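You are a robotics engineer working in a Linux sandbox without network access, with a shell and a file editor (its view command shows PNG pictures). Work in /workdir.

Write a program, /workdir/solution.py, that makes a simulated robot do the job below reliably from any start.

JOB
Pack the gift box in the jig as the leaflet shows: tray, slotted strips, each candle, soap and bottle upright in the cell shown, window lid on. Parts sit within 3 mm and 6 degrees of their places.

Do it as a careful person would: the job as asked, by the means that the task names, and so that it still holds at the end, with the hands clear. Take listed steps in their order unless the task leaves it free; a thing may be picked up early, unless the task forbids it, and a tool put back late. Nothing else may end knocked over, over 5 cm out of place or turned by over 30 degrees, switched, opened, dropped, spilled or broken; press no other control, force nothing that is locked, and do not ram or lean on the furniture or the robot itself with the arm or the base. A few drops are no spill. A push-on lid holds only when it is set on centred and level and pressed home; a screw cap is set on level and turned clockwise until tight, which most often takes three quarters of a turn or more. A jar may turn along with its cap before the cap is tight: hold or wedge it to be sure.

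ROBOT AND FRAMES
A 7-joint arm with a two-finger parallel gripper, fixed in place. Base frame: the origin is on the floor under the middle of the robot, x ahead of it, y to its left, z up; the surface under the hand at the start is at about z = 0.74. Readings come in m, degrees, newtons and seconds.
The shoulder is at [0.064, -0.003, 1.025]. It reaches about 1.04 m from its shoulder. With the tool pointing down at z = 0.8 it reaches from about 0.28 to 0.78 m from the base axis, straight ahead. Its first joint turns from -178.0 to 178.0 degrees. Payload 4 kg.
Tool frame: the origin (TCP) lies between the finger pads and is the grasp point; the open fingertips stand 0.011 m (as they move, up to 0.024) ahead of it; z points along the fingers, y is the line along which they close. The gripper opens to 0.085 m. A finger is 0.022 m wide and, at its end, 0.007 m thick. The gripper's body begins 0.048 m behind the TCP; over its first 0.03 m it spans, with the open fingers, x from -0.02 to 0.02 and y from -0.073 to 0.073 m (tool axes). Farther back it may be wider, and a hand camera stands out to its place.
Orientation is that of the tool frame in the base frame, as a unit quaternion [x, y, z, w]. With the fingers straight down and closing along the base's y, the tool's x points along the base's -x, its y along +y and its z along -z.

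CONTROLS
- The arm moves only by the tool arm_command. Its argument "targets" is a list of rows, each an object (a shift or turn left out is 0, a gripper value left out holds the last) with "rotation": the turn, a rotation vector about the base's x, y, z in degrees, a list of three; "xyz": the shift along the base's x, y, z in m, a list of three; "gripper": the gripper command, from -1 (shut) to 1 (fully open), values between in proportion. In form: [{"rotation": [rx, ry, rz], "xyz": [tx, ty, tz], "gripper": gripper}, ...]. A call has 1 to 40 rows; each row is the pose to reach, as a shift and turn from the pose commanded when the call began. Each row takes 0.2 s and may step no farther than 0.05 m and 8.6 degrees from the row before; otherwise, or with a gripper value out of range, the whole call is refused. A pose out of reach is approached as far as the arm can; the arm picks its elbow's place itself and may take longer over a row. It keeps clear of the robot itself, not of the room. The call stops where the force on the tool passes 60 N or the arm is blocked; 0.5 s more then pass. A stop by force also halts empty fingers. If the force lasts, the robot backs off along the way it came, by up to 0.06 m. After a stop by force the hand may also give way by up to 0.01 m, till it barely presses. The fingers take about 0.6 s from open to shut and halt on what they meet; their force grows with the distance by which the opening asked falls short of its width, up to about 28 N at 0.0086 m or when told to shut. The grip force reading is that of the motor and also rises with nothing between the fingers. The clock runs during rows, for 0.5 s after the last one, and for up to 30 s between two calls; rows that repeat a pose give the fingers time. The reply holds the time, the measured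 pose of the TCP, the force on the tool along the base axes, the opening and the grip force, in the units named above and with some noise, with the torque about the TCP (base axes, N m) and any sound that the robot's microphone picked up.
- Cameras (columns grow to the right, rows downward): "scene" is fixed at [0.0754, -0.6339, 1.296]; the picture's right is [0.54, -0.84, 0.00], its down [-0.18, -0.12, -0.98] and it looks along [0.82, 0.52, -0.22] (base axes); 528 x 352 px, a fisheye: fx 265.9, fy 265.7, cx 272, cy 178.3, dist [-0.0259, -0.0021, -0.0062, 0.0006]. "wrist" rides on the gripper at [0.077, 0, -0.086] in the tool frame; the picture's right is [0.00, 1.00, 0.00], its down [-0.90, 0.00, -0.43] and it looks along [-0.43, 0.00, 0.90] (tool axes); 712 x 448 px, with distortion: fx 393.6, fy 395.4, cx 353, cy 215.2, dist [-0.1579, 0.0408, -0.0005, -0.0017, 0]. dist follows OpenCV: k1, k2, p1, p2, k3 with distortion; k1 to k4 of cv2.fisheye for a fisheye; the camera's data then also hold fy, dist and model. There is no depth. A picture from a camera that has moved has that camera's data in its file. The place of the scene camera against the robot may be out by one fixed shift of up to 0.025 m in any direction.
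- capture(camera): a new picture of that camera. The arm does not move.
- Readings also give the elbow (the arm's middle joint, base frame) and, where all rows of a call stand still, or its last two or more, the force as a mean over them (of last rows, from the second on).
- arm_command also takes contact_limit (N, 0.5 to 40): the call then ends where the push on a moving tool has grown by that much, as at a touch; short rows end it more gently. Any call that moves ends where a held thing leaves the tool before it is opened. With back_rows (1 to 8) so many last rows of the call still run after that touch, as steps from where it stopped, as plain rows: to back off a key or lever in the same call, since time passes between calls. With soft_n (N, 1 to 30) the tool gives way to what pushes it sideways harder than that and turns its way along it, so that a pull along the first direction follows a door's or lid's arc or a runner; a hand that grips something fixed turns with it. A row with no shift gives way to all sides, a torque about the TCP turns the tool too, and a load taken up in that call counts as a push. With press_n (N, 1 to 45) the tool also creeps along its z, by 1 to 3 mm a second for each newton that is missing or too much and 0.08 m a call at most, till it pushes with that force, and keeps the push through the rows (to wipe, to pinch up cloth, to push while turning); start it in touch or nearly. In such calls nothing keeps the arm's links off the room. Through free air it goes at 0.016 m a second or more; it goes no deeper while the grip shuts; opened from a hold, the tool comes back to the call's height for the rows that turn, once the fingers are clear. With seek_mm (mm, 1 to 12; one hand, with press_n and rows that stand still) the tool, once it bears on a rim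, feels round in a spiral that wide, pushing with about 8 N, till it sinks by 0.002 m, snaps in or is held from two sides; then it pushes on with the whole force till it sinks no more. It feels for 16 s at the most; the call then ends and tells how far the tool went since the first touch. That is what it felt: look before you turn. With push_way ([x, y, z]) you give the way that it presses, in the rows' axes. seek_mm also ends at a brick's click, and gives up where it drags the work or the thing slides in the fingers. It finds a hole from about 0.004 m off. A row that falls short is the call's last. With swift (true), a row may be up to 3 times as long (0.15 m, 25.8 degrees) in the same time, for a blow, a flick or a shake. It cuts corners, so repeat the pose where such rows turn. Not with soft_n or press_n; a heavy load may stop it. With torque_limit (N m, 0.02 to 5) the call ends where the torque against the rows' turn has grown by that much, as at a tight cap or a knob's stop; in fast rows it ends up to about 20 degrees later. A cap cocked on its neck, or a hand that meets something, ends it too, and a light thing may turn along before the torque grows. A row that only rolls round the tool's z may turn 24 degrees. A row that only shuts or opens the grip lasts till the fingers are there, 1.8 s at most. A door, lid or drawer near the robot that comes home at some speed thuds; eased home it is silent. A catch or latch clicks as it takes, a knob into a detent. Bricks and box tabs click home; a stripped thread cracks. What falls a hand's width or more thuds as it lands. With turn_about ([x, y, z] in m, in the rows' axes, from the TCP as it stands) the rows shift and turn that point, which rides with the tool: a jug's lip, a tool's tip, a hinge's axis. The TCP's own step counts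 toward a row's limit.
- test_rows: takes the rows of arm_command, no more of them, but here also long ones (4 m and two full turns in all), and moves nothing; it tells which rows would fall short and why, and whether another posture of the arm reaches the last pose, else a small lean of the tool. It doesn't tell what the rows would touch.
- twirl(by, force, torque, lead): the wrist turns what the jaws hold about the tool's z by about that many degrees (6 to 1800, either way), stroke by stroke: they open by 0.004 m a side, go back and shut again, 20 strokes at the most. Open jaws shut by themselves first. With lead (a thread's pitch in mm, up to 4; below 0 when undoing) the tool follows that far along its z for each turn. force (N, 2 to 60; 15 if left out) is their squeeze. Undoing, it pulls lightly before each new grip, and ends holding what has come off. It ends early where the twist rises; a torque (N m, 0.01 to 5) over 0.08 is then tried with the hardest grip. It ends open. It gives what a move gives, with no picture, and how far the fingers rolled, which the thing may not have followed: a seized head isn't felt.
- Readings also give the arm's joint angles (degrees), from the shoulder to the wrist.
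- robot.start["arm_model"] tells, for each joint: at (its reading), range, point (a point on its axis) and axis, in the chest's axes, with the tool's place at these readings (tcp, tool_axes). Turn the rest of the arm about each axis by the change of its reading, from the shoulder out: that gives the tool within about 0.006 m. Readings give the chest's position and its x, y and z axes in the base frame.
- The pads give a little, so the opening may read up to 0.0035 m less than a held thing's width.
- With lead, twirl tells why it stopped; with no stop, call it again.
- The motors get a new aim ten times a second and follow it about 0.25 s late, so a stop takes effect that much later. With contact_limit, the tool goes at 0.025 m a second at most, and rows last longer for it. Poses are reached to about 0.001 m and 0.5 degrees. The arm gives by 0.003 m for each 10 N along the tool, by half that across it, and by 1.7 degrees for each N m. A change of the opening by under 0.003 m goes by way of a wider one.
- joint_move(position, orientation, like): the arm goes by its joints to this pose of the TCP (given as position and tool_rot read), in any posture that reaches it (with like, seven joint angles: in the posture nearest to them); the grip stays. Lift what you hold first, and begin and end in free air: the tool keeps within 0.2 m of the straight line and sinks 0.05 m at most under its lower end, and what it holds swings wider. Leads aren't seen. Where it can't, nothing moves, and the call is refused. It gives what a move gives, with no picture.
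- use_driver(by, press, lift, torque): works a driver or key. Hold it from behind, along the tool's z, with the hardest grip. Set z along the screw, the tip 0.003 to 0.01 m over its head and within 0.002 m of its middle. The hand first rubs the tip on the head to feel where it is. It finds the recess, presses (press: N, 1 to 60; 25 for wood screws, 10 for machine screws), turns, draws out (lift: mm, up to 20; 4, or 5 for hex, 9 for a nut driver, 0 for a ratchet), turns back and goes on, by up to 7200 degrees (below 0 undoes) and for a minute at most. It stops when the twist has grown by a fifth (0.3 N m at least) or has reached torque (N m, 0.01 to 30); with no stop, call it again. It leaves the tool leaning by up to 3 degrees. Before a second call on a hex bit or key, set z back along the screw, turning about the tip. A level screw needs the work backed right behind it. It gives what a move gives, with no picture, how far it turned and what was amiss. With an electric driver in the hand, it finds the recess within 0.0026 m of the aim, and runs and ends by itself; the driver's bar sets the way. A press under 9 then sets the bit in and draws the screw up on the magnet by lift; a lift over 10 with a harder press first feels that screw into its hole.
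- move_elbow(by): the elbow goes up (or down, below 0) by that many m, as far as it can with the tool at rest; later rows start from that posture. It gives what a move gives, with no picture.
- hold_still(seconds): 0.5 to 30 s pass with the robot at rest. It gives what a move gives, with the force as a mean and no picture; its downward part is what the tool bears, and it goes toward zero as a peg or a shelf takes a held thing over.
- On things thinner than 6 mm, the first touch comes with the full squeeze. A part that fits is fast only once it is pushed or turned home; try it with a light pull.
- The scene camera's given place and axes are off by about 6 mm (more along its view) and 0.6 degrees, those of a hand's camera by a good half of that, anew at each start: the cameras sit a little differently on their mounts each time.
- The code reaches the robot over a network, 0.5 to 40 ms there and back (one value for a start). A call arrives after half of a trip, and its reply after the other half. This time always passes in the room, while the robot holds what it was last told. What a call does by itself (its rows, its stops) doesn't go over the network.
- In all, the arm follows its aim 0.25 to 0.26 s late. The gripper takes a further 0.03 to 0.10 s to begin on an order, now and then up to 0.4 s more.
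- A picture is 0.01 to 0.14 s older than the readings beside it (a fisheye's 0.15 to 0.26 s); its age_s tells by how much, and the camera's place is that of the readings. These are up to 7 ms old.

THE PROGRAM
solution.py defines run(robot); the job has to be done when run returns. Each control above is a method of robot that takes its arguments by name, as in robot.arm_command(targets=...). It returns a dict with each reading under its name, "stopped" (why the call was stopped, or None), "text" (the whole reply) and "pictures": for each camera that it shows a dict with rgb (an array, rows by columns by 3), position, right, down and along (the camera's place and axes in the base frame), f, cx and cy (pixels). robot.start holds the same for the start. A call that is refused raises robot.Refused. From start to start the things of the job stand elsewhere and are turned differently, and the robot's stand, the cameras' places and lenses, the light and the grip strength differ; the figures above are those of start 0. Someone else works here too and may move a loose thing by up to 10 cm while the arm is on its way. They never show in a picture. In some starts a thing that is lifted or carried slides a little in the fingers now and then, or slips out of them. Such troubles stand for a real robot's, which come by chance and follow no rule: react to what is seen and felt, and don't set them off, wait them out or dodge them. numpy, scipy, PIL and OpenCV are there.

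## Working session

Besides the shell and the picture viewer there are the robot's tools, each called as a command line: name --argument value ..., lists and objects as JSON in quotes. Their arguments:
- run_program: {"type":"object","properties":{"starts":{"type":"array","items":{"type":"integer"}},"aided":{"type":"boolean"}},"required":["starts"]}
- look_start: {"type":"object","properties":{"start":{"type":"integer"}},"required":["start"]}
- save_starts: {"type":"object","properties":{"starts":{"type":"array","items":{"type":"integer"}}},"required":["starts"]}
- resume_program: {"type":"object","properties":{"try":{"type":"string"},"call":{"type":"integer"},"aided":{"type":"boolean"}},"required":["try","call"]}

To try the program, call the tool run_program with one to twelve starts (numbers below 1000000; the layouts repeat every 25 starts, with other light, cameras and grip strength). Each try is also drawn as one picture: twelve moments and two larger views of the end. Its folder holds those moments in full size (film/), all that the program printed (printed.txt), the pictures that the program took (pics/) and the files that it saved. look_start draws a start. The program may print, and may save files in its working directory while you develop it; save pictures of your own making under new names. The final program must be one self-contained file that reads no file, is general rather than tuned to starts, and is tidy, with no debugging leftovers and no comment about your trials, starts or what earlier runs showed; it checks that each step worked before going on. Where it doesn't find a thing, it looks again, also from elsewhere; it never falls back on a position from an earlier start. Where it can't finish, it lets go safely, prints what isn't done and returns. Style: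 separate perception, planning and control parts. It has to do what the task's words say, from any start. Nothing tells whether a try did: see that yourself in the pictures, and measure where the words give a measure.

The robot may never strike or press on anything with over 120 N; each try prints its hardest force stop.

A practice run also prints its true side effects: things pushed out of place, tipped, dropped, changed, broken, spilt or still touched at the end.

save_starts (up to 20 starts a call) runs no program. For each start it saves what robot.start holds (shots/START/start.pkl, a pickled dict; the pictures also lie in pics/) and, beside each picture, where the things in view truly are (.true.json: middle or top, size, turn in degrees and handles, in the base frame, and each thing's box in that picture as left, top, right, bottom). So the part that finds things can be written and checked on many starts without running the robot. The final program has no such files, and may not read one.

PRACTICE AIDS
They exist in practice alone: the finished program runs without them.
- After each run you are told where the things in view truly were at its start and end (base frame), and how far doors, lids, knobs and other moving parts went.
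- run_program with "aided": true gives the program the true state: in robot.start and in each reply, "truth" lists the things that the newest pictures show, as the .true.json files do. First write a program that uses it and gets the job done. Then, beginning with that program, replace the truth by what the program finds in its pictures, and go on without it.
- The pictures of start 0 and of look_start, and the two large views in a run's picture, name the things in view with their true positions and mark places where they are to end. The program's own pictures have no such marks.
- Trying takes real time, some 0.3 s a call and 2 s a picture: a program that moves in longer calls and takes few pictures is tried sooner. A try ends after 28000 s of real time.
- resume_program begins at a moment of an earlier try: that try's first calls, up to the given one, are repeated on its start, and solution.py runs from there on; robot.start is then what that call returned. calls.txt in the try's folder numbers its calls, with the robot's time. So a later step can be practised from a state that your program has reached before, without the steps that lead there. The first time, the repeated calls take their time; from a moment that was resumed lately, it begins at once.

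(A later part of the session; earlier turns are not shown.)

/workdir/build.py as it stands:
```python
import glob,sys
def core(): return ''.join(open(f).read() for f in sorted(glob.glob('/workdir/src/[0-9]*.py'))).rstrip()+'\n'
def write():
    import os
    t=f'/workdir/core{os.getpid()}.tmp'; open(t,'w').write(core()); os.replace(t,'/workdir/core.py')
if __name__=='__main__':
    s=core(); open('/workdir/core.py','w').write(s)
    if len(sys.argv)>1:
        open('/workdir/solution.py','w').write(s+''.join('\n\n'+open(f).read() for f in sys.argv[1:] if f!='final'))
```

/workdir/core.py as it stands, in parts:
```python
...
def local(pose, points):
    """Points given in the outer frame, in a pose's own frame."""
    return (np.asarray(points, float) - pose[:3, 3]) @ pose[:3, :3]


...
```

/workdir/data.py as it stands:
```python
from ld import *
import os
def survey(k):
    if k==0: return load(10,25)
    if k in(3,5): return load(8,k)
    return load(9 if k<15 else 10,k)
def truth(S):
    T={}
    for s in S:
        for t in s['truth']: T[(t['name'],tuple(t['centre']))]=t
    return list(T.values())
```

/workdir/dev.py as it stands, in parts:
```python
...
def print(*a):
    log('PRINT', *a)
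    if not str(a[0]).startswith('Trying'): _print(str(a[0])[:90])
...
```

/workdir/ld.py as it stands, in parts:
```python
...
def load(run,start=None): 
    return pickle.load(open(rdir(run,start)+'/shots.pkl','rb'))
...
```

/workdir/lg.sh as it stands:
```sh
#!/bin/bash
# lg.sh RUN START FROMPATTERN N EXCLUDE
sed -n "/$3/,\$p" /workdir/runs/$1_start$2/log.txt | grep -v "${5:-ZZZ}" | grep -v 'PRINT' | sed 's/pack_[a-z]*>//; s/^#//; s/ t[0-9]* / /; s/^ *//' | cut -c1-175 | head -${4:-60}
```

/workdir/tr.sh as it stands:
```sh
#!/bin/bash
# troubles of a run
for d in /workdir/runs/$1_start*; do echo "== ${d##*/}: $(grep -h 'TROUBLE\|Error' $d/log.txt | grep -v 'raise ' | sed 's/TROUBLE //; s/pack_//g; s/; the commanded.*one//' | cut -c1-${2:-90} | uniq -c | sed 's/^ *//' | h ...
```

View /workdir/runs/026_start1/film.png

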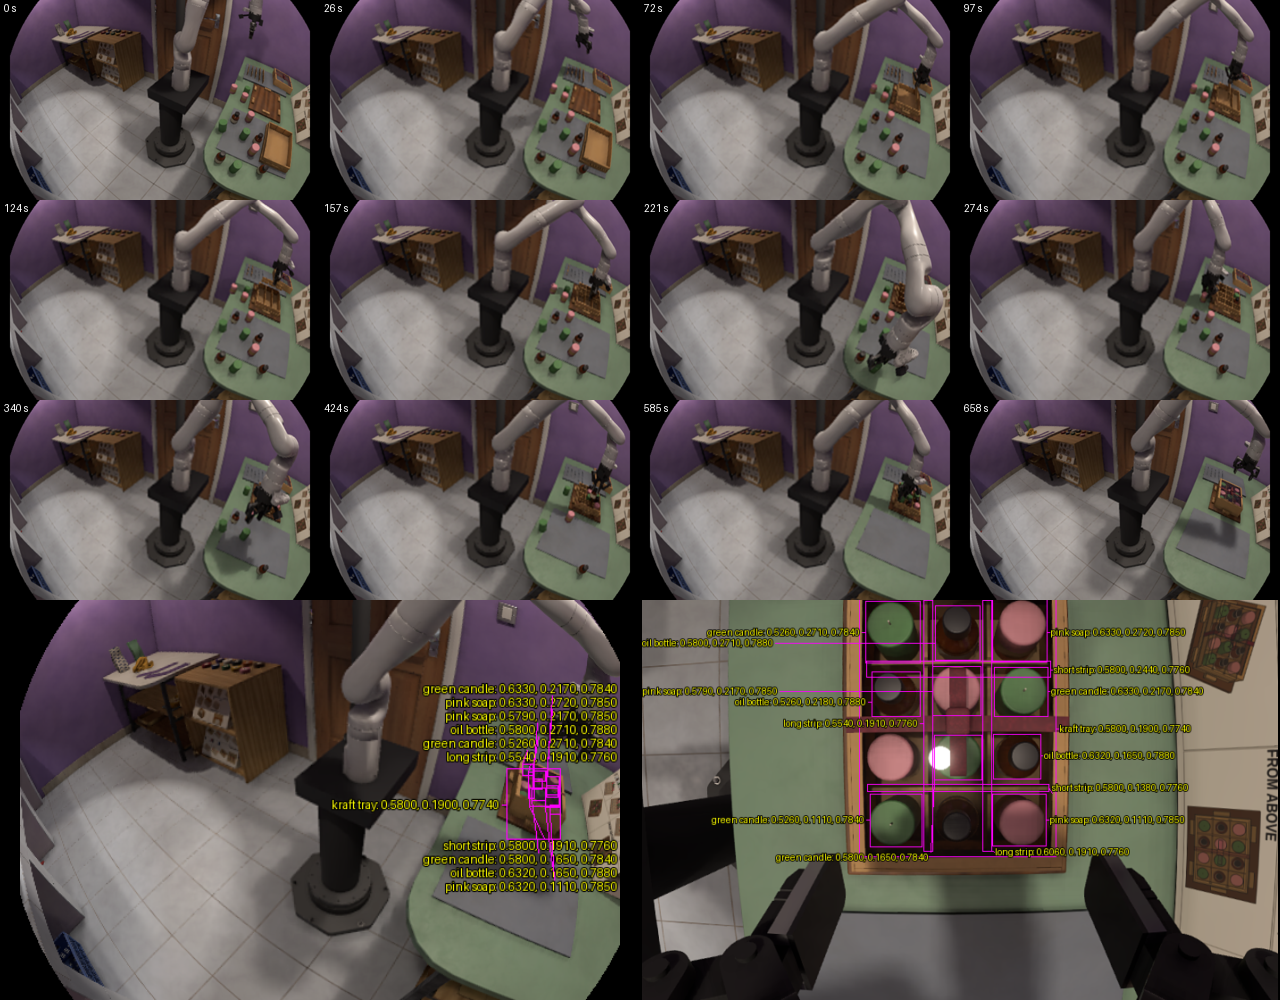

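```bash
cd /workdir && ./tr.sh 026 110 12; ./lg.sh 026 1 'CHECKPOINT s24' 45; cat runs/026_start1/printed.txt | head; ls runs/026_start1
```

```text
== 026_start1: 1 the bottle does not stand in its cell | good>measure_good|1 a move ended early (stopped in row 11: the held thing left the tool) | good>carry>travel|1 a move ended early (stopped in row 14: the held thing left the tool) | good>carry>travel|1 the fingers met something on their way to the candle | good>fetch>take|
== 026_start2: 1 the bottle does not stand in its cell | good>measure_good|1 the lid does not sit on the tray | lid|
== 026_start3: 1 the strip's second end missed its place | strip>slot_in|7 the tray was not seen in the jig | strip>measure_tray|
== 026_start4: 1 a move ended early (stopped in row 8: the held thing left the tool) | strip>carry>travel|7 the short was not found | strip>fetch>seek|
CHECKPOINT s24 435 real 810
436 fetch>travel n12 e[-0.4 0.6 -1.3] 0.5 p[-338.3 134.7 149.5] F[0.2 0.2 -0.2] M[0.04 0.01 -0.02] w53.0 
437 PIC 88 fetch>spot
refit lid [-345.7 129.9 -4.5] yaw 178.75 lean [-3.67 -2.33] moved [0.2 1.9 -0.2] [0.5 0.2 -0.2] 0.97/62 0.93/111
438 fetch>take n3 e[1.3 1. -1. ] 0.5 p[-340.1 134.2 103.3] F[1.1 -0.1 -0.3] M[0.02 -0.05 -0.03] w53.0 
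439 fetch>take>feel n6 e[-0.9 1.3 -0.3] 0.5 p[-339. 134.1 73.3] F[0.7 -0.3 0.7] M[-0.03 0.03 -0.05] w53.0 
440 fetch>take>grip n1 e[0.2 0.1 -0.1] 0.1 p[-339. 134.2 73.5] F[0.3 0.2 -0.7] M[0. -0. 0.01] w18.0 
441 fetch>put_down>carry>travel n10 e[0.7 -1.4 -0.1] 0.4 p[-286.2 -34.1 151.2] F[0.5 0.4 -0.2] M[0.01 -0.02 -0.04] w18.0 
442 PIC 89 fetch>put_down>carry
refit_held lid [-295.6 -33.9 73.1] yaw -178.35 lean [-0.43 -0.22] moved [0. 0. 0.] [0. 0. 0.] 0.10/14 0.10/14 0.23/28 0.28/36 0.15/19
443 fetch>put_down n3 e[0.1 0.8 -1.6] 0.1 p[-284.4 -32.1 106.8] F[-0.2 -0.7 0.5] M[-0.01 -0. 0.02] w18.0 
444 fetch>put_down>feel n7 e[11.2 1.6 -9. ] 0.1 p[-286.9 -30.9 74.9] F[0.7 0.2 -0.7] M[-0.03 -0.02 -0.05] w18.0 STOP row 7: touch 
445 fetch>put_down>release>grip n1 e[-1.3 -0.6 0.4] 0.0 p[-286.3 -31.6 73.7] F[0.2 0.3 -0.4] M[-0.01 0.02 -0.01] w52.8 
446 fetch>put_down>release n4 e[-1.3 -1.2 -0.1] 0.2 p[-286.1 -32.2 149.1] F[-0.4 -0.4 -0.4] M[-0.05 -0.02 -0.02] w52.8 
447 fetch>seek>travel n13 e[-2.9 0.7 0.8] 0.3 p[-295.7 -112.2 249.3] F[-0.1 -0.4 0.4] M[0.01 0.02 -0.02] w84.6 
448 PIC 90 fetch>seek
449 fetch>seek>travel n14 e[-1.2 -2.5 1.9] 0.2 p[-216.1 -33.1 248.8] F[-0.3 0.9 -0.5] M[-0. 0. 0.01] w84.6 
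450 PIC 91 fetch>seek
find_part lid [-295.6 -30.5 -2.5] yaw 171.47 lean [0.04 -0.09] moved [-0.5 0.3 1.4] [-0.1 0.1 -10.2] 0.96/219 1.00/487
451 fetch>travel n5 e[-1.7 -3.4 3.1] 0.2 p[-294.5 -34.2 146.8] F[-0. 0.5 0.1] M[0.02 -0. 0. ] w44.6 
452 PIC 92 fetch>spot
refit lid [-295.5 -30.4 -2.1] yaw 171.42 lean [-0.05 0.01] moved [-0. -0.1 0.4] [0.1 -0.1 -0. ] 0.74/51 0.88/140
453 fetch>take n3 e[-1.9 -2.3 0.9] 0.2 p[-294. -32.9 102.4] F[0.3 -0. -0.9] M[-0. -0.01 -0. ] w44.6 
454 fetch>take>feel n6 e[0.2 -1.8 1.9] 0.3 p[-296. -32.1 73.4] F[-0.7 -0.3 -0.3] M[0.01 -0.02 0. ] w44.6 
455 fetch>take>settle n1 e[-0.5 1.1 -0.4] 0.7 p[-295. -29.7 75.3] F[0.1 -0.3 -0.3] M[0.02 0.01 -0. ] w44.6 
456 fetch>take>settle n1 e[-0.9 -1. 1. ] 0.5 p[-294.7 -31.4 74.3] F[-0.4 -0.5 -0. ] M[-0.04 0.01 0.03] w44.6 
457 fetch>take>grip n1 e[0.1 0.1 -0.5] 0.0 p[-294.8 -31.3 74.8] F[-0.2 0.3 -0.9] M[-0.03 -0.02 0.03] w18.1 
458 carry>travel n13 e[-1.9 0.2 0.4] 0.3 p[1.6 0.9 171.3] F[-0.5 -0.3 0.2] M[-0.03 0. 0.01] w18.1 
459 PIC 93 carry
refit_held lid [1.5 -0.3 95. ] yaw 179.88 lean [-0.45 -0.04] moved [-0.2 -0.1 0. ] [0. -0.1 0.1] 0.91/92 0.91/92 0.35/36 0.44/44 0.37/37
460 lower_onto n3 e[-1.2 -0.7 1.5] 0.3 p[0.6 -0.1 120.2] F[1.6 -0. 0.1] M[-0.02 0.01 0.02] w18.1 
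461 lower_onto>settle n1 e[0.4 0.4 -0.5] 0.2 p[-0.8 0.9 121.9] F[0.2 -1.2 0.4] M[-0.02 0.01 -0. ] w18.1 
462 lower_onto>feel n3 e[0.5 -0. -7.9] 0.3 p[-1.1 0.6 117.6] F[0.1 0.2 0.1] M[-0.03 0.01 -0.01] w18.1 STOP row 3: touch 
463 lower_onto n1 e[0.1 -0.1 -0.1] 0.4 p[-0.7 0.5 121.8] F[-0.3 0.8 0.2] M[0.03 0.04 -0.02] w18.1 
464 lower_onto>feel n3 e[0.9 -0.9 -7.3] 0.4 p[-1.5 -0.3 117. ] F[0.2 0.8 -0.2] M[-0.03 -0.04 -0.01] w18.1 STOP row 3: touch 
465 lower_onto n1 e[-0.6 0.5 0.2] 0.4 p[-1.8 1.1 121.5] F[-0.5 0.1 -0.2] M[-0.02 -0.01 0. ] w18.1 
466 lower_onto>settle n1 e[0.2 1.1 -0.8] 0.3 p[-2.5 1.8 122.5] F[-1. -0.7 -0.1] M[-0.02 0.04 0.02] w18.1 
467 lower_onto>settle n1 e[0.2 -0.2 0.5] 0.5 p[-2.6 0.6 121.4] F[0.4 -0.4 0.1] M[0. -0.02 -0.01] w18.1 
468 lower_onto>feel n2 e[0.5 -0.5 -6.3] 0.2 p[-2.9 0.1 116. ] F[0.2 1.1 -0.8] M[-0.02 -0.11 -0.04] w18.1 STOP row 2: touch 
469 lower_onto n1 e[-1. -0.7 -2.3] 0.3 p[2.2 -0.1 124. ] F[0.3 0.4 0.1] M[-0.02 -0. -0.04] w18.1 
470 lower_onto>settle n1 e[0.2 0.8 0.2] 0.3 p[1.2 1.2 122. ] F[-0.1 -0.1 0.4] M[-0.02 -0.01 0. ] w18.1 
471 lower_onto>feel n3 e[-0.4 -0.1 1.1] 0.2 p[1.6 0.5 108.6] F[0.8 -0.2 0.9] M[0. 0.06 -0.03] w18.1 
472 lower_onto>feel n4 e[-0.4 0.8 -3.7] 0.3 p[1.6 1.4 94.4] F[-1.4 -1.9 -7.5] M[0.17 0.12 -0.06] w18.1 
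473 lower_onto>feel>relax n1 e[0. 0.1 0. ] 0.0 p[1.6 1.5 94.4] F[0.9 -1.3 -4.7] M[0.05 -0.04 0.03] w18.1 
474 release>grip n1 e[-0.1 0. 0.1] 0.0 p[1.7 1.5 94.3] F[0.3 0.1 -0.6] M[-0.04 -0.02 -0.02] w45.0 
The gift box is packed.
calls.txt
film
film.png
log.txt
pics
printed.txt
shots.pkl
solution.py
state_end.pkl
state_s01.pkl
state_s02.pkl
state_s03.pkl
state_s04.pkl
state_s05.pkl
state_s06.pkl
state_s07.pkl
state_s08.pkl
state_s09.pkl
state_s10.pkl
state_s11.pkl
state_s12.pkl
state_s13.pkl
state_s14.pkl
state_s15.pkl
state_s16.pkl
state_s17.pkl
state_s18.pkl
state_s19.pkl
state_s20.pkl
state_s21.pkl
state_s22.pkl
state_s23.pkl
state_s24.pkl
state_s25.pkl
```

```bash
cd /workdir && ./lg.sh 026 3 'CHECKPOINT s04' 75 'PIC'; echo; ./lg.sh 026 2 'CHECKPOINT s24' 70 'PIC' | tail -50
```

```text
CHECKPOINT s04 22 real 56
23 fetch>travel n9 e[-0.7 0.4 0.4] 0.2 p[424.1 71.5 112.8] F[-0. 0. 0.4] M[0.04 -0.01 0.03] w22.6 
refit tray [359.9 133.6 -8.1] yaw 18.66 lean [0.27 0.39] moved [0.2 -0.5 -0.2] [0.1 0.5 -0.1] 0.98/96 0.95/106 0.93/194 0.93/195
25 fetch>take n3 e[-0.9 1.2 1. ] 0.1 p[424.9 70.3 64.5] F[-0.2 -0.8 -1. ] M[-0.03 0.01 0. ] w22.6 
26 fetch>take>feel n6 e[0.3 0.5 0.6] 0.1 p[425.8 71.4 36.9] F[-0.6 -0.6 0.2] M[0. 0. 0.] w22.6 
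27 fetch>take>grip n1 e[-0.1 0. 0.2] 0.1 p[425.7 71.3 36.7] F[0.2 0.9 -0.6] M[-0.02 -0.02 0. ] w2.6 
28 carry>travel n17 e[0.2 0.6 -1.2] 0.3 p[42.6 -79.8 121.9] F[0.1 0. 0.3] M[-0.04 0.01 0.01] w2.6 
refit_held tray [-0.7 1.1 76. ] yaw 0.15 lean [0.26 0.12] moved [-0.9 -0.1 -0. ] [0. 0.2 0.1] 0.86/43 0.69/36 0.85/41 0.85/39 0.44/11
30 lower_onto n3 e[-0.3 1.1 0.1] 0.2 p[42.6 -80.3 62.6] F[-0.7 -0.1 0.6] M[-0.05 -0.01 -0.02] w2.6 
31 lower_onto>settle n1 e[0.6 -0.9 -0.2] 0.2 p[43.4 -78.6 62.9] F[0.3 -0. -0.1] M[-0.05 0.02 0.03] w2.6 
32 lower_onto>settle n1 e[-0. -0.6 -0.1] 0.6 p[43. -78.6 62.8] F[0.5 -0.1 1.1] M[-0.04 0.03 -0. ] w2.6 
33 lower_onto>settle n1 e[-0.9 0.5 0.3] 0.3 p[42.1 -79.6 62.4] F[-0.1 0.1 0.6] M[-0.04 -0.04 0.01] w2.6 
34 lower_onto>settle n1 e[-0. -0.8 -0.6] 0.3 p[42.7 -78.6 63.2] F[0.7 -0.6 0.6] M[-0.07 0.01 0.04] w2.6 
35 lower_onto>feel n3 e[0.3 0.6 -0.1] 0.3 p[43.2 -79.9 50.8] F[-0.1 -0.2 0.5] M[-0.04 0.01 -0.01] w2.6 
36 lower_onto>feel n2 e[0. 0.1 -4.8] 0.4 p[42.9 -79.3 44.7] F[-0.7 -0. -0.7] M[-0. 0.03 0.01] w2.6 STOP row 2: touch 
37 release>grip n1 e[0.1 -0.1 -0. ] 0.0 p[43. -79.3 44.7] F[0.5 -0.2 -0.3] M[-0. 0.03 -0.01] w15.9 
38 release n4 e[0.5 0.9 0.2] 0.1 p[43.4 -80.3 119.5] F[-0.6 0.1 0.1] M[0.02 0.01 0.03] w15.9 
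39 measure_tray>measure_jig>travel n5 e[1.1 0.9 0.5] 0.1 p[-69. -4.5 161.4] F[-0.1 -0.1 0.1] M[0.02 0.04 0.01] w84.9 
refit_jig jig [-0.7 -0.4 -0. ] yaw 0.10 lean [-0. 0.] moved [-0.7 -0.4 -0. ] [-0. 0. 0.1] 0.88/78
refit tray [-0.1 0.9 -0.6] yaw 0.01 lean [0.44 0.05] moved [-0.1 0.9 -0.6] [0.4 0.1 0. ] 0.16/13 0.98/155 0.69/167 0.69/167
CHECKPOINT s05 40 real 90
41 fetch>travel n7 e[-0.1 0.4 0.4] 0.2 p[-275.9 -44.5 108.1] F[-0.2 0.4 -0.6] M[-0. 0. 0.02] w13.7 
refit long [-315.4 -43.6 -10. ] yaw -2.25 lean [-0.31 -0.07] moved [-0.5 -1. -0.1] [-0.4 -0.1 -0.1] 0.69/72
43 fetch>take n3 e[-0. 0.2 0.3] 0.2 p[-276.5 -45.1 61.1] F[0.1 -0.5 -0. ] M[-0. -0.01 0.02] w13.7 
44 fetch>take>feel n6 e[0.7 0.5 0.6] 0.2 p[-275.8 -45.4 32.8] F[-0.8 0.4 0.5] M[-0.03 -0.01 -0.02] w13.7 
45 fetch>take>grip n1 e[-0.1 -0.1 -0.3] 0.0 p[-275.8 -45.3 33.1] F[-0.3 0. 1. ] M[-0.01 -0.01 -0. ] w2.6 
46 carry>travel n14 e[-0.3 -0.5 -1. ] 0.2 p[39.3 27.6 122.3] F[-1.2 0.1 -1.9] M[0.03 -0.01 -0.01] w2.6 
refit_held long [-0.6 29.1 79.3] yaw -0.77 lean [0.53 0.26] moved [-0. -0.2 -0. ] [0.1 0. -0.8] 0.19/10 0.68/34 0.44/14
refit_rim tray [1. 0.7 -0.5] yaw -0.06 lean [0.4 -0.02] moved [1.1 -0.3 0.1] [-0. -0.1 -0.1] 0.95/110 0.95/110
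48 slot_in n2 e[-0.7 -1.9 -1.1] 0.3 p[44.3 29.4 94.4] F[0.1 -0.3 -0. ] M[0.04 -0.05 0.01] w2.6 
49 slot_in>settle n1 e[0.3 0.9 -0.1] 0.4 p[45.2 27. 93.5] F[-0.9 0.1 -0.2] M[-0.02 -0. -0.01] w2.6 
50 slot_in>feel n3 e[-0. 0.9 -7. ] 0.2 p[44.2 26.7 86.2] F[-0.3 0.1 -0.4] M[-0.04 -0. -0.01] w2.6 STOP row 3: touch 
51 slot_in n1 e[0.4 -0.9 -0.4] 0.4 p[44.6 28.4 93.6] F[0.5 0.6 -0.3] M[0.01 0.02 0.01] w2.6 
52 slot_in>settle n1 e[-0.4 0.8 -0.2] 0.7 p[43.9 26.8 93.5] F[-0.6 -0.1 -0.3] M[0.03 -0.01 -0. ] w2.6 
53 slot_in>settle n1 e[0.1 0.5 0.6] 0.4 p[44.1 26.9 92.6] F[-0.2 0.2 0.1] M[0.02 -0.01 0.01] w2.6 
54 slot_in>feel n2 e[-0.1 0.2 0.4] 0.3 p[42.5 27.4 78.9] F[0.5 0.4 -0.2] M[0.04 0.01 0.01] w2.6 
55 slot_in>press n10 e[0.6 0.3 -0.7] 0.1 p[43.3 27.3 79.9] F[-2.3 0.2 0. ] M[-0.07 -0.05 0.07] w2.6 
56 slot_in>press n7 e[0.1 -0.7 -2.5] 0.8 p[39.7 28. 75.6] F[-1. 2.6 -5.2] M[-0.09 -0.45 -0.03] w2.6 
TROUBLE the strip's second end missed its place | slot_in
57 back_off>feel n5 e[-0.3 -3.5 2.8] 2.7 p[39.3 31.5 112.8] F[0.1 0.2 -0.7] M[-0. 0. 0.03] w2.6 
58 square_strip>carry>travel n24 e[-0.1 0.8 -0.1] 0.3 p[-317.8 -28.6 134.2] F[-0.1 0.8 -0.1] M[-0.02 0.02 -0.01] w2.6 
59 square_strip>carry>travel n5 e[0.1 0.2 0.9] 0.2 p[-354.8 -50.1 114.8] F[0.5 0.3 0.1] M[0.01 0.01 -0.02] w2.6 
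refit_held long [-315.6 -50.7 72.1] yaw 178.06 lean [-0.12 0.13] moved [-0. -0.3 -0. ] [0.1 0. 0.1] 0.70/35 0.74/37 0.66/33
61 square_strip n3 e[-0.1 0. 1. ] 0.3 p[-354.7 -50.5 74.7] F[0. 0.1 -0.8] M[0.02 -0.01 -0.02] w2.6 
62 square_strip>feel n9 e[0.7 0.6 -6.3] 1.1 p[-355.4 -49.9 41. ] F[-2. -1.6 -8.4] M[0.06 0.35 -0.08] w3.2 
63 square_strip>feel>relax n1 e[0. 0.3 0. ] 0.1 p[-355.4 -49.6 41. ] F[0.7 -0.4 -2.7] M[-0.02 -0.21 0.01] w2.9 
64 square_strip>grip n1 e[-0.3 0. 0.2] 0.4 p[-355.1 -49.6 40.8] F[-0.6 -0.1 -0.8] M[-0.03 0.01 0.02] w7.2 
65 square_strip>settle n1 e[-0.3 -0.2 0.4] 0.4 p[-353.9 -49.9 40.8] F[0.7 -0. 0.2] M[0. 0. -0.01] w7.2 
66 square_strip>settle n1 e[0.8 -0. -0.5] 0.3 p[-354.7 -49.7 41.7] F[0.3 1.1 0.2] M[0.03 0.03 0.01] w7.2 
67 square_strip>grip n1 e[0.3 -0.2 0.4] 0.0 p[-355. -49.9 41.3] F[1.5 0.2 -0.9] M[0.01 -0.02 -0.01] w3.0 
68 carry>travel n14 e[0.6 0.1 0.9] 0.3 p[-38.6 27. 121.1] F[0.4 0.4 -0.4] M[-0.04 -0.06 0.01] w3.0 
refit_held long [-0.7 27.6 77.4] yaw 179.28 lean [0.24 0.24] moved [-0.1 -0.3 -0. ] [0.1 0. -0.7] 0.36/20 0.70/37 0.12/7
refit_rim tray None 0.30/33 0.31/34
70 measure_tray>measure_jig>travel n6 e[0.2 -0.3 0.6] 0.3 p[69.8 -4.3 161. ] F[1. -0.9 1.3] M[-0.03 -0.04 -0.01] w3.0 
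refit_jig jig [-0. 1.1 0. ] yaw -0.22 lean [0. 0.] moved [-0. 1.1 0. ] [0. 0. -0.2] 0.76/53
refit tray None 0.03/2 0.24/28 0.12/20 0.16/28
TROUBLE the tray was not seen in the jig | measure_tray
72 square_strip>carry>travel n14 e[-0.6 1. 0.8] 0.4 p[-352.7 -33.9 115.6] F[-0.1 0.9 -0.7] M[0.04 0.05 -0.02] w3.0 
refit_held long [-314.2 -34.5 71.7] yaw 177.81 lean [0.05 0.2 ] moved [-0.1 -0.2 -0. ] [0.1 -0. 0.1] 0.74/40 0.74/40 0.69/36
74 square_strip n3 e[-1. 1.2 -0.1] 0.2 p[-352.4 -33.9 76.5] F[-0.4 -0.5 -0. ] M[-0.02 0.01 0.01] w3.0 
75 square_strip>feel n9 e[0.1 1. -6. ] 0.2 p[-353.4 -34.1 41.4] F[-1.6 -1.7 -8.5] M[0.09 -0.2 -0.01] w3.0 
76 square_strip>feel>relax n1 e[-1. 0.7 0. ] 0.0 p[-352.4 -33.5 41.4] F[-0.3 -1.1 -1.9] M[0.07 0.08 -0.03] w3.0 
77 square_strip>grip n1 e[0.5 -0.6 0.3] 0.0 p[-353. -34. 41.1] F[-0.4 0.3 -0.3] M[0.02 -0.01 -0.02] w5.9 
78 square_strip>settle n1 e[-0.2 0.1 -1.3] 0.3 p[-353. -33.9 42.6] F[-0.3 -1. -0.7] M[-0.03 0.04 0. ] w5.9 
79 square_strip>settle n1 e[0. 0.3 -0. ] 0.3 p[-353.2 -33.7 41.6] F[-0.5 -0.8 -0.3] M[-0.01 -0.02 -0. ] w5.9 
80 square_strip>grip n1 e[-0.1 0.1 0. ] 0.5 p[-353.1 -33.6 41.6] F[0.4 -0. -0.1] M[0.01 0.01 0.03] w2.8 
81 carry>travel n14 e[0.2 -0. 0.6] 0.4 p[-38.3 25.6 121.4] F[0.6 -1.1 0.4] M[0.01 0.01 0.01] w2.8 
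refit_held long [1.1 26.2 77.4] yaw 179.35 lean [-0.03 0.34] moved [-1. -0.3 -0. ] [0.1 0. -0.7] 0.32/18 0.75/39 0.13/7
refit_rim tray None 0.32/36 0.32/36
83 measure_tray>measure_jig>travel n6 e[0.3 -0.2 0.5] 0.6 p[69.8 -3.9 161.1] F[-0. -0.4 -0. ] M[-0.02 0.01 -0.02] w2.8 
refit_jig jig [-0. -0.1 0. ] yaw 0.02 lean [0. -0.] moved [-0. -0.1 0. ] [0. -0. 0.] 0.79/55
refit tray None 0.02/1 0.23/27 0.17/30 0.16/27
TROUBLE the tray was not seen in the jig | measure_tray
85 square_strip>carry>travel n14 e[-0.9 0.5 1.2] 0.4 p[-353.3 -34.2 115.2] F[-0.7 -0.3 -0.8] M[0.03 0.03 -0.01] w2.8 
refit_held long [-313.7 -34.4 71.8] yaw 177.99 lean [0.1 -0.11] moved [-0.1 -0.2 -0. ] [0.1 0. 0.1] 0.77/40 0.77/40 0.79/41

465 carry>travel n15 e[2. -2.1 -0.7] 0.3 p[1.6 -1.9 174. ] F[0.1 -0.7 -0.2] M[0. -0.01 -0.01] w18.0 
refit_held lid [0.5 -2.6 95.6] yaw -179.59 lean [-0.09 -0.28] moved [0.6 0.4 0.3] [0. -0.1 0.3] 0.84/86 0.85/87 0.16/17 0.18/19 0.22/22
467 lower_onto n3 e[1. 0.1 0.5] 0.3 p[2.9 0.6 122.4] F[-0.2 0.5 0.8] M[0.02 0.02 -0.03] w18.0 
468 lower_onto>settle n1 e[-0.2 0.9 -0.6] 0.2 p[4.1 1.5 123.2] F[-0.8 -0.1 0.7] M[-0.02 0.01 -0. ] w18.0 
469 lower_onto>settle n1 e[0.2 -1. 0.3] 0.2 p[3.7 -0.3 122.5] F[-0.7 1.5 0.6] M[-0.02 -0.01 0.04] w18.0 
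470 lower_onto>settle n1 e[-0.2 0.2 0. ] 0.6 p[4.1 0.6 122.6] F[-0.5 0.1 0.4] M[0. 0.02 -0.01] w18.0 
471 lower_onto>settle n1 e[0.1 0.1 -0.9] 0.3 p[4.1 0.7 123.6] F[-0.3 0.1 0.8] M[-0.01 0.03 0.03] w18.0 
472 lower_onto>feel n3 e[0.2 -0.5 -7.3] 0.2 p[5. 0.1 117.9] F[0.4 0.4 0.2] M[-0.02 -0.02 0.05] w18.0 STOP row 3: touch 
473 lower_onto n1 e[0.2 1.5 0.6] 0.4 p[3.7 2. 122.1] F[-0.1 0.3 -0. ] M[-0.01 0.01 0.02] w18.0 
474 lower_onto>settle n1 e[-0.3 0.2 -0.6] 0.2 p[4.3 1. 123.1] F[-0.5 0.1 -0.2] M[-0.01 -0.01 -0.01] w18.0 
475 lower_onto>feel n3 e[0.3 -1. -7.2] 0.1 p[4.9 -0.4 117.8] F[-0.7 0.1 -0.9] M[0. -0.03 0.03] w18.0 STOP row 3: touch 
476 lower_onto n1 e[-0.3 1.4 0.1] 0.6 p[2.4 1.9 122.5] F[-0. 0.4 1.3] M[0.03 -0.03 -0.01] w18.0 
477 lower_onto>settle n1 e[-0.1 0.2 0.5] 0.2 p[2.2 1. 122.1] F[-0.4 0.2 1. ] M[-0. 0.02 -0.03] w18.0 
478 lower_onto>feel n2 e[1.2 0. -6.6] 0.1 p[2.1 0.6 117.4] F[0. -0.1 0.5] M[0.02 -0.03 0.04] w18.0 STOP row 2: touch 
479 lower_onto n1 e[0.1 0. -0.1] 0.1 p[5.7 0.6 122.8] F[0.7 0.5 0.3] M[-0.03 -0.05 -0.05] w18.0 
480 lower_onto>feel n3 e[2.2 -0.9 -6.8] 0.3 p[4.8 -0.3 117.8] F[0.2 -1. -2. ] M[0.06 -0.01 -0.03] w18.0 STOP row 3: touch 
481 lower_onto n1 e[0.5 0.9 -0.1] 0.3 p[3.5 -0.4 122.9] F[0.1 0.2 0.3] M[0.01 0.01 0. ] w18.0 
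482 lower_onto>settle n1 e[-0.4 -0.8 0.2] 0.3 p[4.2 -1.9 122.5] F[0.5 -0.2 0.5] M[0.01 -0. -0.03] w18.0 
483 lower_onto>feel n2 e[1.5 -1. -7.7] 0.5 p[3.8 -2.2 118.5] F[0.7 -0.3 0.7] M[0. -0.01 0. ] w18.0 STOP row 2: touch 
484 lower_onto n1 e[-0.6 0.2 1. ] 0.6 p[4.4 2.5 121.6] F[-0.6 0.9 0.5] M[-0.01 -0.01 0.03] w18.0 
485 lower_onto>settle n1 e[-0.2 0.4 -0.7] 0.5 p[4.4 2.8 123.1] F[-0.2 -0.9 0.3] M[0.02 -0. -0.03] w18.0 
486 lower_onto>feel n3 e[1. 0.1 -6.9] 0.1 p[4.2 2.5 117.6] F[-0.1 -0.6 0.7] M[0.01 -0. -0.01] w18.0 STOP row 3: touch 
487 lower_onto n1 e[-1. 0.5 -0.2] 0.1 p[3.7 -0.2 122.7] F[-0.8 0.8 0.9] M[0.01 -0. 0.01] w18.0 
488 lower_onto>settle n1 e[0.9 -0.8 0.4] 0.1 p[1.9 -1.4 122.5] F[-0.2 0.2 0.2] M[0.01 0.02 -0.04] w18.0 
489 lower_onto>settle n1 e[-0.7 0.8 -0.2] 0.1 p[3.3 -0.1 122.7] F[1. -0.3 0.3] M[0.02 -0.02 -0.01] w18.0 
490 lower_onto>settle n1 e[0.5 0.5 0.2] 0.1 p[2.3 -0.1 122.6] F[-0.8 0.9 1.1] M[0.02 0.01 0. ] w18.0 
491 lower_onto>feel n2 e[0.9 0. -6.3] 0.4 p[2.9 -0.7 117.1] F[-0.9 0.5 -0.1] M[0.04 -0.02 0.02] w18.0 STOP row 2: touch 
492 lower_onto n1 e[0.4 0.8 0.6] 0.1 p[4.7 2.6 122.2] F[0.5 0.7 1.3] M[-0. 0. 0.02] w18.0 
493 lower_onto>settle n1 e[0.8 0.4 -1.5] 0.1 p[4.6 2.4 124.2] F[-0.3 0.2 0.4] M[-0.03 -0.01 0.01] w18.0 
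494 lower_onto>settle n1 e[-0.5 -0.6 0.9] 0.1 p[5.4 1.3 122. ] F[0.1 0.7 0.7] M[-0.02 -0.02 0.01] w18.0 
495 lower_onto>settle n1 e[-0.1 -0.5 -0.9] 0.1 p[5.5 1.2 123.4] F[-0.4 -0.9 0.3] M[0.01 -0. 0. ] w18.0 
496 lower_onto>settle n1 e[0.9 -0.2 1.1] 0.1 p[4.2 1.5 121.9] F[-0.1 0.3 0.1] M[0. -0.06 -0.02] w18.0 
497 lower_onto>feel n2 e[0.8 -0.5 -5.8] 0.4 p[5.4 1.3 116.5] F[-0.2 -1. -0.2] M[0.01 -0.02 0.01] w18.0 STOP row 2: touch 
498 lower_onto n1 e[0.4 -0.8 -0.5] 0.4 p[4.9 -1.5 123.3] F[-0.3 -0.4 0.4] M[0. 0.03 -0.01] w18.0 
499 lower_onto>settle n1 e[0.7 0.9 1. ] 0.2 p[4.3 -0. 121.9] F[-0.2 0.4 0.1] M[-0.01 0. -0.04] w18.0 
500 lower_onto>settle n1 e[-0.2 0.2 -0.8] 0.1 p[5.4 -0.4 123.3] F[0.7 -0.4 0. ] M[0.01 -0.03 0. ] w18.0 
501 lower_onto>feel n3 e[0.7 -0.1 -8.5] 0.1 p[6. -0.8 119.2] F[-0.2 -0.5 0.8] M[-0. -0.03 -0. ] w18.0 STOP row 3: touch 
502 lower_onto n1 e[-0.6 1. -1. ] 0.5 p[3.5 2.8 123.6] F[0.4 0.6 -0.3] M[-0.02 0. 0.03] w18.0 
503 lower_onto>settle n1 e[-0.6 -0.9 1. ] 0.6 p[3.3 1.1 121.8] F[0.1 -0.1 1.1] M[-0. 0.01 -0.03] w18.0 
504 lower_onto>settle n1 e[0.8 -0.7 -0.6] 0.2 p[2.1 1. 123.2] F[-0.4 -0.7 1. ] M[0.02 -0. -0.01] w18.0 
505 lower_onto>settle n1 e[-0.7 0.5 -0. ] 0.1 p[3.3 2.2 122.7] F[-0.3 0. -0.2] M[-0.01 0.02 -0.01] w18.0 
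506 lower_onto>feel n3 e[-0.1 -0. -0.3] 0.4 p[2.8 1.8 111. ] F[0. -0.2 -0.2] M[0.01 0. 0.01] w18.0 
507 lower_onto>feel n4 e[2. 0.4 -3.5] 0.5 p[1.3 2.2 95.5] F[1.8 -0.4 -5.9] M[0.12 -0.16 0. ] w18.0 
508 lower_onto>feel>relax n1 e[0.1 0.3 -0.2] 0.2 p[1.2 2.5 95.7] F[-1. -2.2 -1.2] M[0.01 0.17 0.04] w18.0 
509 release>grip n1 e[0.4 0.2 0.1] 0.1 p[0.8 2.7 95.7] F[-0.4 -0.5 -0.8] M[-0.01 0.01 -0.02] w44.9 
510 release n4 e[0.4 -1.8 -1. ] 0.2 p[1. 0.7 171.8] F[-0.7 0.5 -0.2] M[0.03 -0.02 0.02] w44.8 
511 travel n4 e[2.1 -1.9 0.1] 0.3 p[67.1 0.9 230.9] F[0.2 -0.1 0.4] M[-0.01 -0.02 0.03] w85.2 
refit lid [-0.8 -0. 24.3] yaw -179.97 lean [-0.69 -0.46] moved [-0.2 2. 6.5] [0.4 0.2 -0.5] 0.98/94 0.70/147
TROUBLE the lid does not sit on the tray | pack_lid
514 back_off>relax n1 e[1.3 -0.8 1. ] 0.2 p[66.9 -0.3 230.1] F[0.6 0.4 -0.5] M[0.01 0.01 0. ] w85.2 
```

View /workdir/runs/026_start3/film.png

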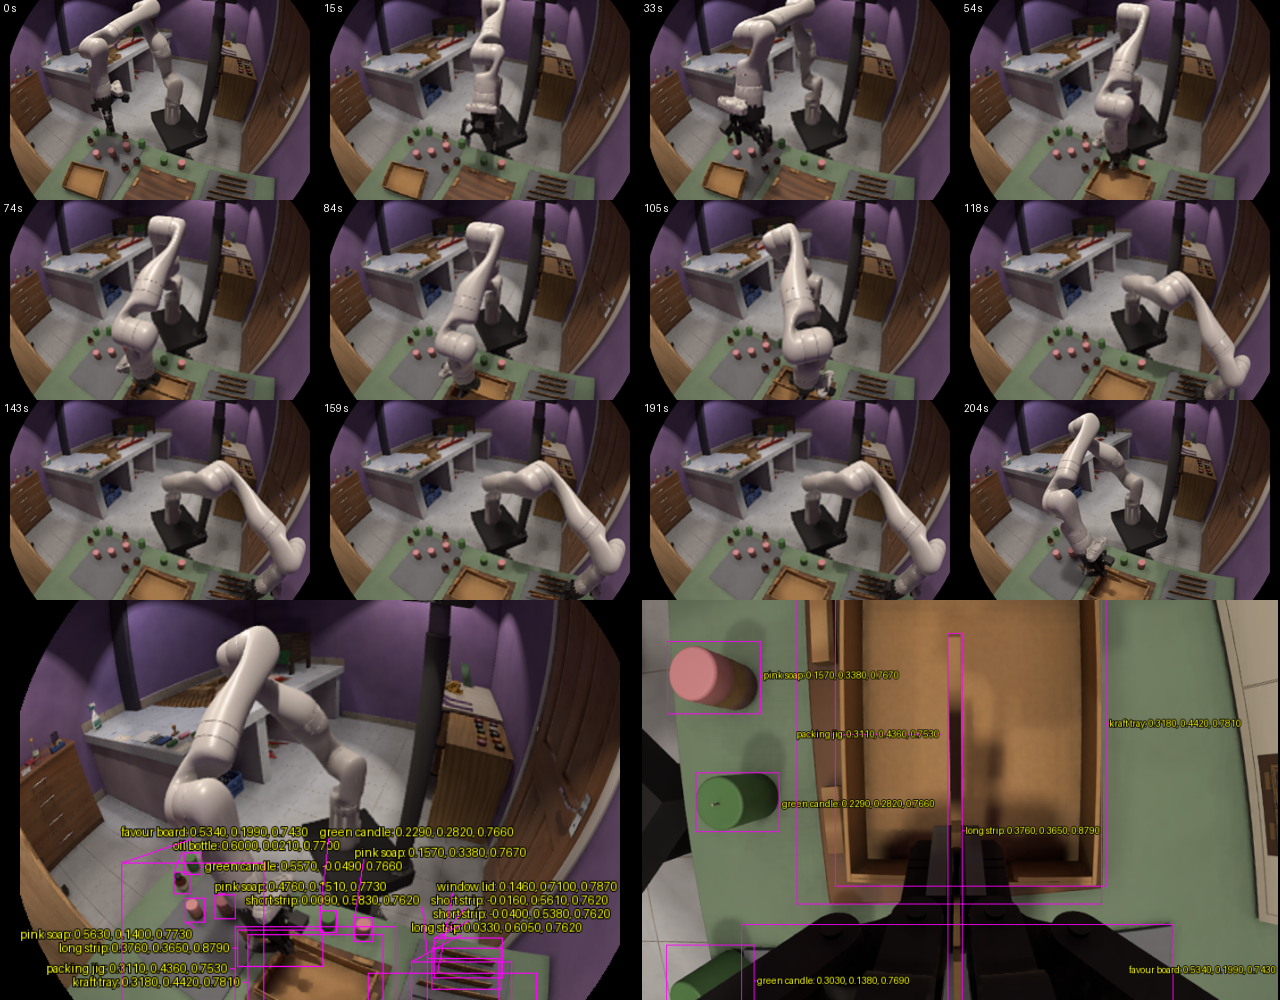

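```bash
cd /workdir && cat dv.py | head -40; python3 - <<'E'
from dv import *
for st in (1,2):
    S=load(26,st)
    for i,s in list(enumerate(S))[-9:]:
        print(st,i,s['tag'][-30:],[(t['name'],(local(s['jig'],t['centre'])*1000).round(1).tolist(),t.get('yaw'),t.get('tilt')) for t in s['truth'] if t['name'] in('window lid','kraft tray','packing jig')], len(s['truth']))
print(S[-1]['truth'][0])
E
./lg.sh 026 2 'CHECKPOINT s24' 170 'PIC' | tail -n +71 | cut -c1-150 | head -40
```

```text
import build,os,pickle,time
build.write()
from core import *
import core
from data import *
np.set_printoptions(precision=4,suppress=True,linewidth=170)
def pics(S,cam=None):
    cam=cam or Camera(); out=[]
    for s in S:
        p=Picture(s,cam,frame(s['tp'],s['tR']),s['w']); p.tag=s['tag']; out.append(p)
    return out
def show(p,items=(),sc=1,mask=False,gain=1.3):
    im=cv2.resize(np.clip(p.rgb[...,::-1]*gain,0,255).astype(np.uint8),None,fx=sc,fy=sc,interpolation=cv2.INTER_CUBIC)
    if mask:
        cs,_=cv2.findContours(cv2.resize(p.free.astype(np.uint8),None,fx=sc,fy=sc,interpolation=0),cv2.RETR_LIST,cv2.CHAIN_APPROX_SIMPLE); cv2.drawContours(im,cs,-1,(255,255,0))
    for pose,outline in items:
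        for e in outline(local(pose,p.eye)):
            if not len(e.points): continue
            for u,v in p.project(place(pose,e.points)):
                if 0<=u<712 and 0<=v<448: cv2.circle(im,(int(((u+.5)*sc-.5)*16),int(((v+.5)*sc-.5)*16)),14,(0,255,255) if e.look=='bright' else (255,255,0),-1,cv2.LINE_AA,4)
    return im
def crop(im,p,X,r,sc=1):
    u,v=(p.project(np.array(X))*sc).astype(int); r=int(r*sc)
    return cv2.getRectSubPix(im,(2*r,2*r),(float(u),float(v)))
def scene(k):
    P=pics(survey(k)); f=f'/workdir/v/cal{k}.pkl'
    if os.path.exists(f): P[0].camera.mount,jig=pickle.load(open(f,'rb'))
    else:
        jig=calibrate_on_jig(find_jig(P[:1]),[p for p in P if p.tag in('first','jig')]).pose; pickle.dump((P[0].camera.mount,jig),open(f,'wb'))
    return P,jig
def ps(T): return f'{T[:3,3].round(4)} yaw {bearing(T[:3,0]):.2f} tilt {tilt(T):.2f}'
def dimfit(cases,deform,names,reach=0.002,pslack=None,prior=0.002):
    "cases: (pose,outline,pictures); deform(own,d)"
    n=len(names); N=np.eye(n)/prior**2; g=np.zeros(n); med=[]
    for pose,outline,P in cases:
        M=[(p,match_edges(p,pose,outline(local(pose,p.eye)),reach)) for p in P]; M=[(p,x) for p,x in M if x]
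        if not M: continue
        def res(v):
            T=nudged(pose,v[:6]); return np.concatenate([((p.project(place(T,deform(own,v[6:])))-px)*nn).sum(1)[ok] for p,(own,px,nn,ok) in M])
        v=np.zeros(6+n); r=res(v); J=np.column_stack([(res(v+1e-6*e)-r)/1e-6 for e in np.eye(6+n)]); w=1/(1+(r/0.8)**2)
1 87 check_goods>pack_good [('kraft tray', [0.1, 1.5, 20.0], -90.0, 0)] 16
1 88 pack_lid>fetch>spot [('kraft tray', [0.1, 1.5, 20.0], -90.0, 0)] 16
1 89 pack_lid>fetch>put_down>carry [('kraft tray', [0.1, 1.5, 20.0], -90.0, 0)] 16
1 90 pack_lid>fetch>seek [('kraft tray', [0.1, 1.5, 20.0], -90.0, 0)] 16
1 91 pack_lid>fetch>seek [('kraft tray', [0.1, 1.5, 20.0], -90.0, 0)] 16
1 92 pack_lid>fetch>spot [('kraft tray', [0.1, 1.5, 20.0], -90.0, 0)] 16
1 93 pack_lid>carry [('kraft tray', [0.1, 1.5, 20.0], -90.0, 0)] 16
1 94 pack_lid [('kraft tray', [0.1, 1.5, 20.0], -90.0, 0)] 16
1 95 pack_lid>spot [('kraft tray', [0.1, 1.5, 20.0], -90.0, 0)] 16
2 88 pack_lid>fetch>seek [('kraft tray', [-0.0, 1.4, 20.0], -90.0, 0)] 16
2 89 pack_lid>fetch>spot [('kraft tray', [-0.0, 1.4, 20.0], -90.0, 0)] 16
2 90 pack_lid>carry [('kraft tray', [-0.0, 1.4, 20.0], -90.0, 0)] 16
2 91 pack_lid [('kraft tray', [-0.0, 1.4, 20.0], -90.0, 0)] 16
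2 92 pack_lid>spot [('kraft tray', [-0.0, 1.4, 20.0], -90.0, 0)] 16
2 93 pack_lid>fetch>spot [('kraft tray', [-0.0, 1.4, 20.0], -90.0, 0)] 16
2 94 pack_lid>carry [('kraft tray', [-0.0, 1.4, 20.0], -90.0, 0)] 16
2 95 pack_lid [('kraft tray', [-0.0, 1.4, 20.0], -90.0, 0)] 16
2 96 pack_lid>spot [('kraft tray', [-0.0, 1.4, 20.0], -90.0, 0)] 16
{'name': 'kraft tray', 'centre': [0.679, 0.187, 0.774], 'size': [0.227, 0.168, 0.04], 'yaw': -90.0, 'tilt': 0, 'foot_top_z': [0.754, 0.794]}
515 fetch>travel n5 e[-1.9 1.3 -1.1] 0.4 p[0.5 2.2 177.8] F[-0.2 -0.4 0.2] M[-0.01 -0.01 0.03] w44.5 
refit lid [-0.5 2.4 18.6] yaw -179.89 lean [-0.02 0.08] moved [-0.2 -2.6 -5.7] [-0.7 -0.5 0.1] 0.94/66 0.97/155
517 fetch>take n3 e[-1. 0.2 -0.5] 0.2 p[0.6 2.7 124.5] F[-0.1 0.2 0.6] M[0. -0.04 0.02] w44.5 
518 fetch>take>feel n6 e[-0.4 0.9 -1.2] 0.2 p[0. 3.4 97.2] F[-0.1 -0.2 -0.4] M[-0.02 0.01 -0.01] w44.5 
519 fetch>take>grip n1 e[0.1 -0.4 0.1] 0.1 p[-0.1 3. 97.1] F[-0.5 -1.3 -0.1] M[0.11 0.07 0.02] w18.1 
520 carry>travel n5 e[-0.1 0.8 -0.3] 0.3 p[2.2 1. 173.7] F[-0. 0.9 0.5] M[0.03 -0.04 0.04] w18.1 
refit_held lid [2.4 0.4 94.5] yaw -179.84 lean [-0.22 -0.26] moved [0.7 0.3 -0.2] [0. 0.1 -0.1] 0.77/79 0.78/80 0.91/94 0.43/45 0.28/28
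522 lower_onto n3 e[-0.6 0.9 0.1] 0.3 p[3.6 1.3 123.5] F[0.2 -0.2 0.1] M[-0.01 -0.04 -0.03] w18.1 
523 lower_onto>settle n1 e[0.5 0.4 0.3] 0.3 p[2.6 1. 123.3] F[0.2 1. 0.3] M[-0. 0.01 -0. ] w18.1 
524 lower_onto>feel n2 e[0.2 -0. -6.5] 0.2 p[2.8 0.4 118.1] F[-0. -0.7 1.3] M[0.02 0. 0. ] w18.1 STOP row 2: touch 
525 lower_onto n1 e[0.1 0.2 -0.2] 0.2 p[2.9 0.6 123.8] F[-0.9 -0.3 1.7] M[0.01 0.09 -0. ] w18.1 
526 lower_onto>feel n3 e[0.5 -0.9 -7.4] 0.3 p[2.5 -0.5 119. ] F[0.7 0.1 0.1] M[-0. 0.03 0.01] w18.1 STOP row 3: touch 
527 lower_onto n1 e[-1. 0.9 0.2] 0.3 p[2.2 1.3 123.4] F[-0.2 1. 0.9] M[0. 0.01 -0.01] w18.1 
528 lower_onto>settle n1 e[0.7 -0.5 0.9] 0.1 p[0.7 0.1 122.7] F[-0.6 -0.2 -0. ] M[0.02 0.02 -0.01] w18.1 
529 lower_onto>settle n1 e[0.5 0.1 0.3] 0.6 p[0.6 0.5 123.1] F[-0.7 -0.4 0. ] M[-0.01 -0.01 -0.03] w18.1 
530 lower_onto>settle n1 e[-0.5 0.5 -0.1] 0.6 p[1.6 0.9 123.6] F[-0.3 0.6 1.2] M[0.01 0.03 -0.04] w18.1 
531 lower_onto>settle n1 e[-0.1 -1.1 -0.9] 0.2 p[1.4 -0.6 124.5] F[0.8 0. 0.1] M[0.02 -0.02 -0.01] w18.1 
532 lower_onto>feel n3 e[-0.2 -0.5 -8. ] 0.3 p[1.4 -0.1 119.6] F[0.2 -0.6 1.6] M[0.01 0.01 -0.02] w18.1 STOP row 3: touch 
533 lower_onto n1 e[-0.5 -0.3 0.5] 0.3 p[5.3 0.1 123.1] F[-0.1 0.5 0.5] M[-0.01 -0.01 -0.02] w18.1 
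534 lower_onto>settle n1 e[-0.6 1.2 0.4] 0.3 p[5.5 1.6 123.1] F[-0.8 -0.3 0.1] M[-0.04 0.02 0. ] w18.1 
535 lower_onto>settle n1 e[0.7 -0.8 -0.4] 0.5 p[4.2 -0.1 123.9] F[-0.7 -0.6 0.3] M[0. -0.01 0.03] w18.1 
536 lower_onto>settle n1 e[0.6 -0.3 -0.1] 0.3 p[4.1 -0. 123.8] F[-0.3 0.8 -0.4] M[-0.04 0.01 -0. ] w18.1 
537 lower_onto>settle n1 e[-1.1 0.4 0.2] 0.5 p[5.7 0.8 123.5] F[0.1 -0.5 -0.2] M[0. -0.03 -0.03] w18.1 
538 lower_onto>feel n2 e[0.2 0.5 -5.2] 0.3 p[4.6 0.9 116.8] F[-0.6 0.1 -0.1] M[-0.02 0.02 -0.02] w18.1 STOP row 2: touch 
539 lower_onto n1 e[-0. -0.4 -0.7] 0.4 p[3. -1.8 124.3] F[0.1 -0.4 0.5] M[-0.03 -0.01 0.02] w18.1 
540 lower_onto>feel n3 e[-0.1 0.3 -8.2] 0.3 p[3.1 -1. 119.8] F[0.3 0.4 0.9] M[-0.01 -0.03 -0.03] w18.1 STOP row 3: touch 
541 lower_onto n1 e[0.8 -0.4 -0.1] 0.7 p[2.2 1.8 123.7] F[0.8 0. 1.4] M[-0.02 -0.03 0. ] w18.1 
542 lower_onto>settle n1 e[-0.9 0.1 -0.1] 0.3 p[3.7 2.3 123.7] F[-0.5 -0.9 0.8] M[-0.03 -0. 0.01] w18.1 
543 lower_onto>feel n3 e[-0.6 -0.2 -5.6] 0.1 p[3.6 2. 117.2] F[-0.1 -0.7 0.3] M[-0.02 0.05 -0. ] w18.1 STOP row 3: touch 
544 lower_onto n1 e[-0.7 -0.2 0.4] 0.1 p[2.4 -1. 123.2] F[1.4 0.1 0.6] M[0.03 0.02 0.01] w18.1 
545 lower_onto>settle n1 e[0.5 0.4 0. ] 0.2 p[1.3 -0.5 123.5] F[0.1 0.1 0.4] M[-0.01 -0.01 -0.01] w18.1 
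546 lower_onto>feel n2 e[0.6 -0.2 -8.3] 0.1 p[1.1 -1. 119.9] F[-0.1 -0.4 -0.2] M[-0.01 0.03 -0.01] w18.1 STOP row 2: touch 
547 lower_onto n1 e[-0.2 -1.3 0.5] 0.4 p[4.5 0.4 123.1] F[-0.2 -0. 0.3] M[0.02 0. 0.01] w18.1 
548 lower_onto>settle n1 e[0.6 0.6 -1.1] 0.5 p[3.7 2. 124.6] F[-0.4 0.5 0.1] M[-0.03 -0.02 0. ] w18.1 
549 lower_onto>settle n1 e[-0.7 -0.3 0.4] 0.1 p[4.8 1.5 123.4] F[-0.6 -0.1 1.7] M[0.03 0. 0.02] w18.1 
550 lower_onto>feel n2 e[0.4 0.5 -8. ] 0.1 p[3.9 2.2 119.6] F[0. -0.9 -0.6] M[-0.01 0.04 -0. ] w18.1 STOP row 2: touch 
551 lower_onto n1 e[-0.1 0.7 -0.3] 0.1 p[4.4 -0.1 123.9] F[-0.8 -0.2 -1.1] M[0.06 -0.01 0. ] w18.1 
552 lower_onto>feel n3 e[-1.1 -0.9 -7.4] 0.0 p[5.4 -1.7 119. ] F[0.2 0.5 -1.4] M[-0.05 0.04 0.02] w18.1 STOP row 3: touch 
553 lower_onto n1 e[-0.1 -0.4 0.7] 0.4 p[1.8 1.3 122.9] F[0. 0.1 -0.5] M[0.05 -0.02 -0.01] w18.1 
554 lower_onto>settle n1 e[0.3 0.3 -0.2] 0.2 p[1.4 1.9 123.7] F[-0. 0.5 -0.1] M[-0.02 0.01 0.01] w18.1 
```

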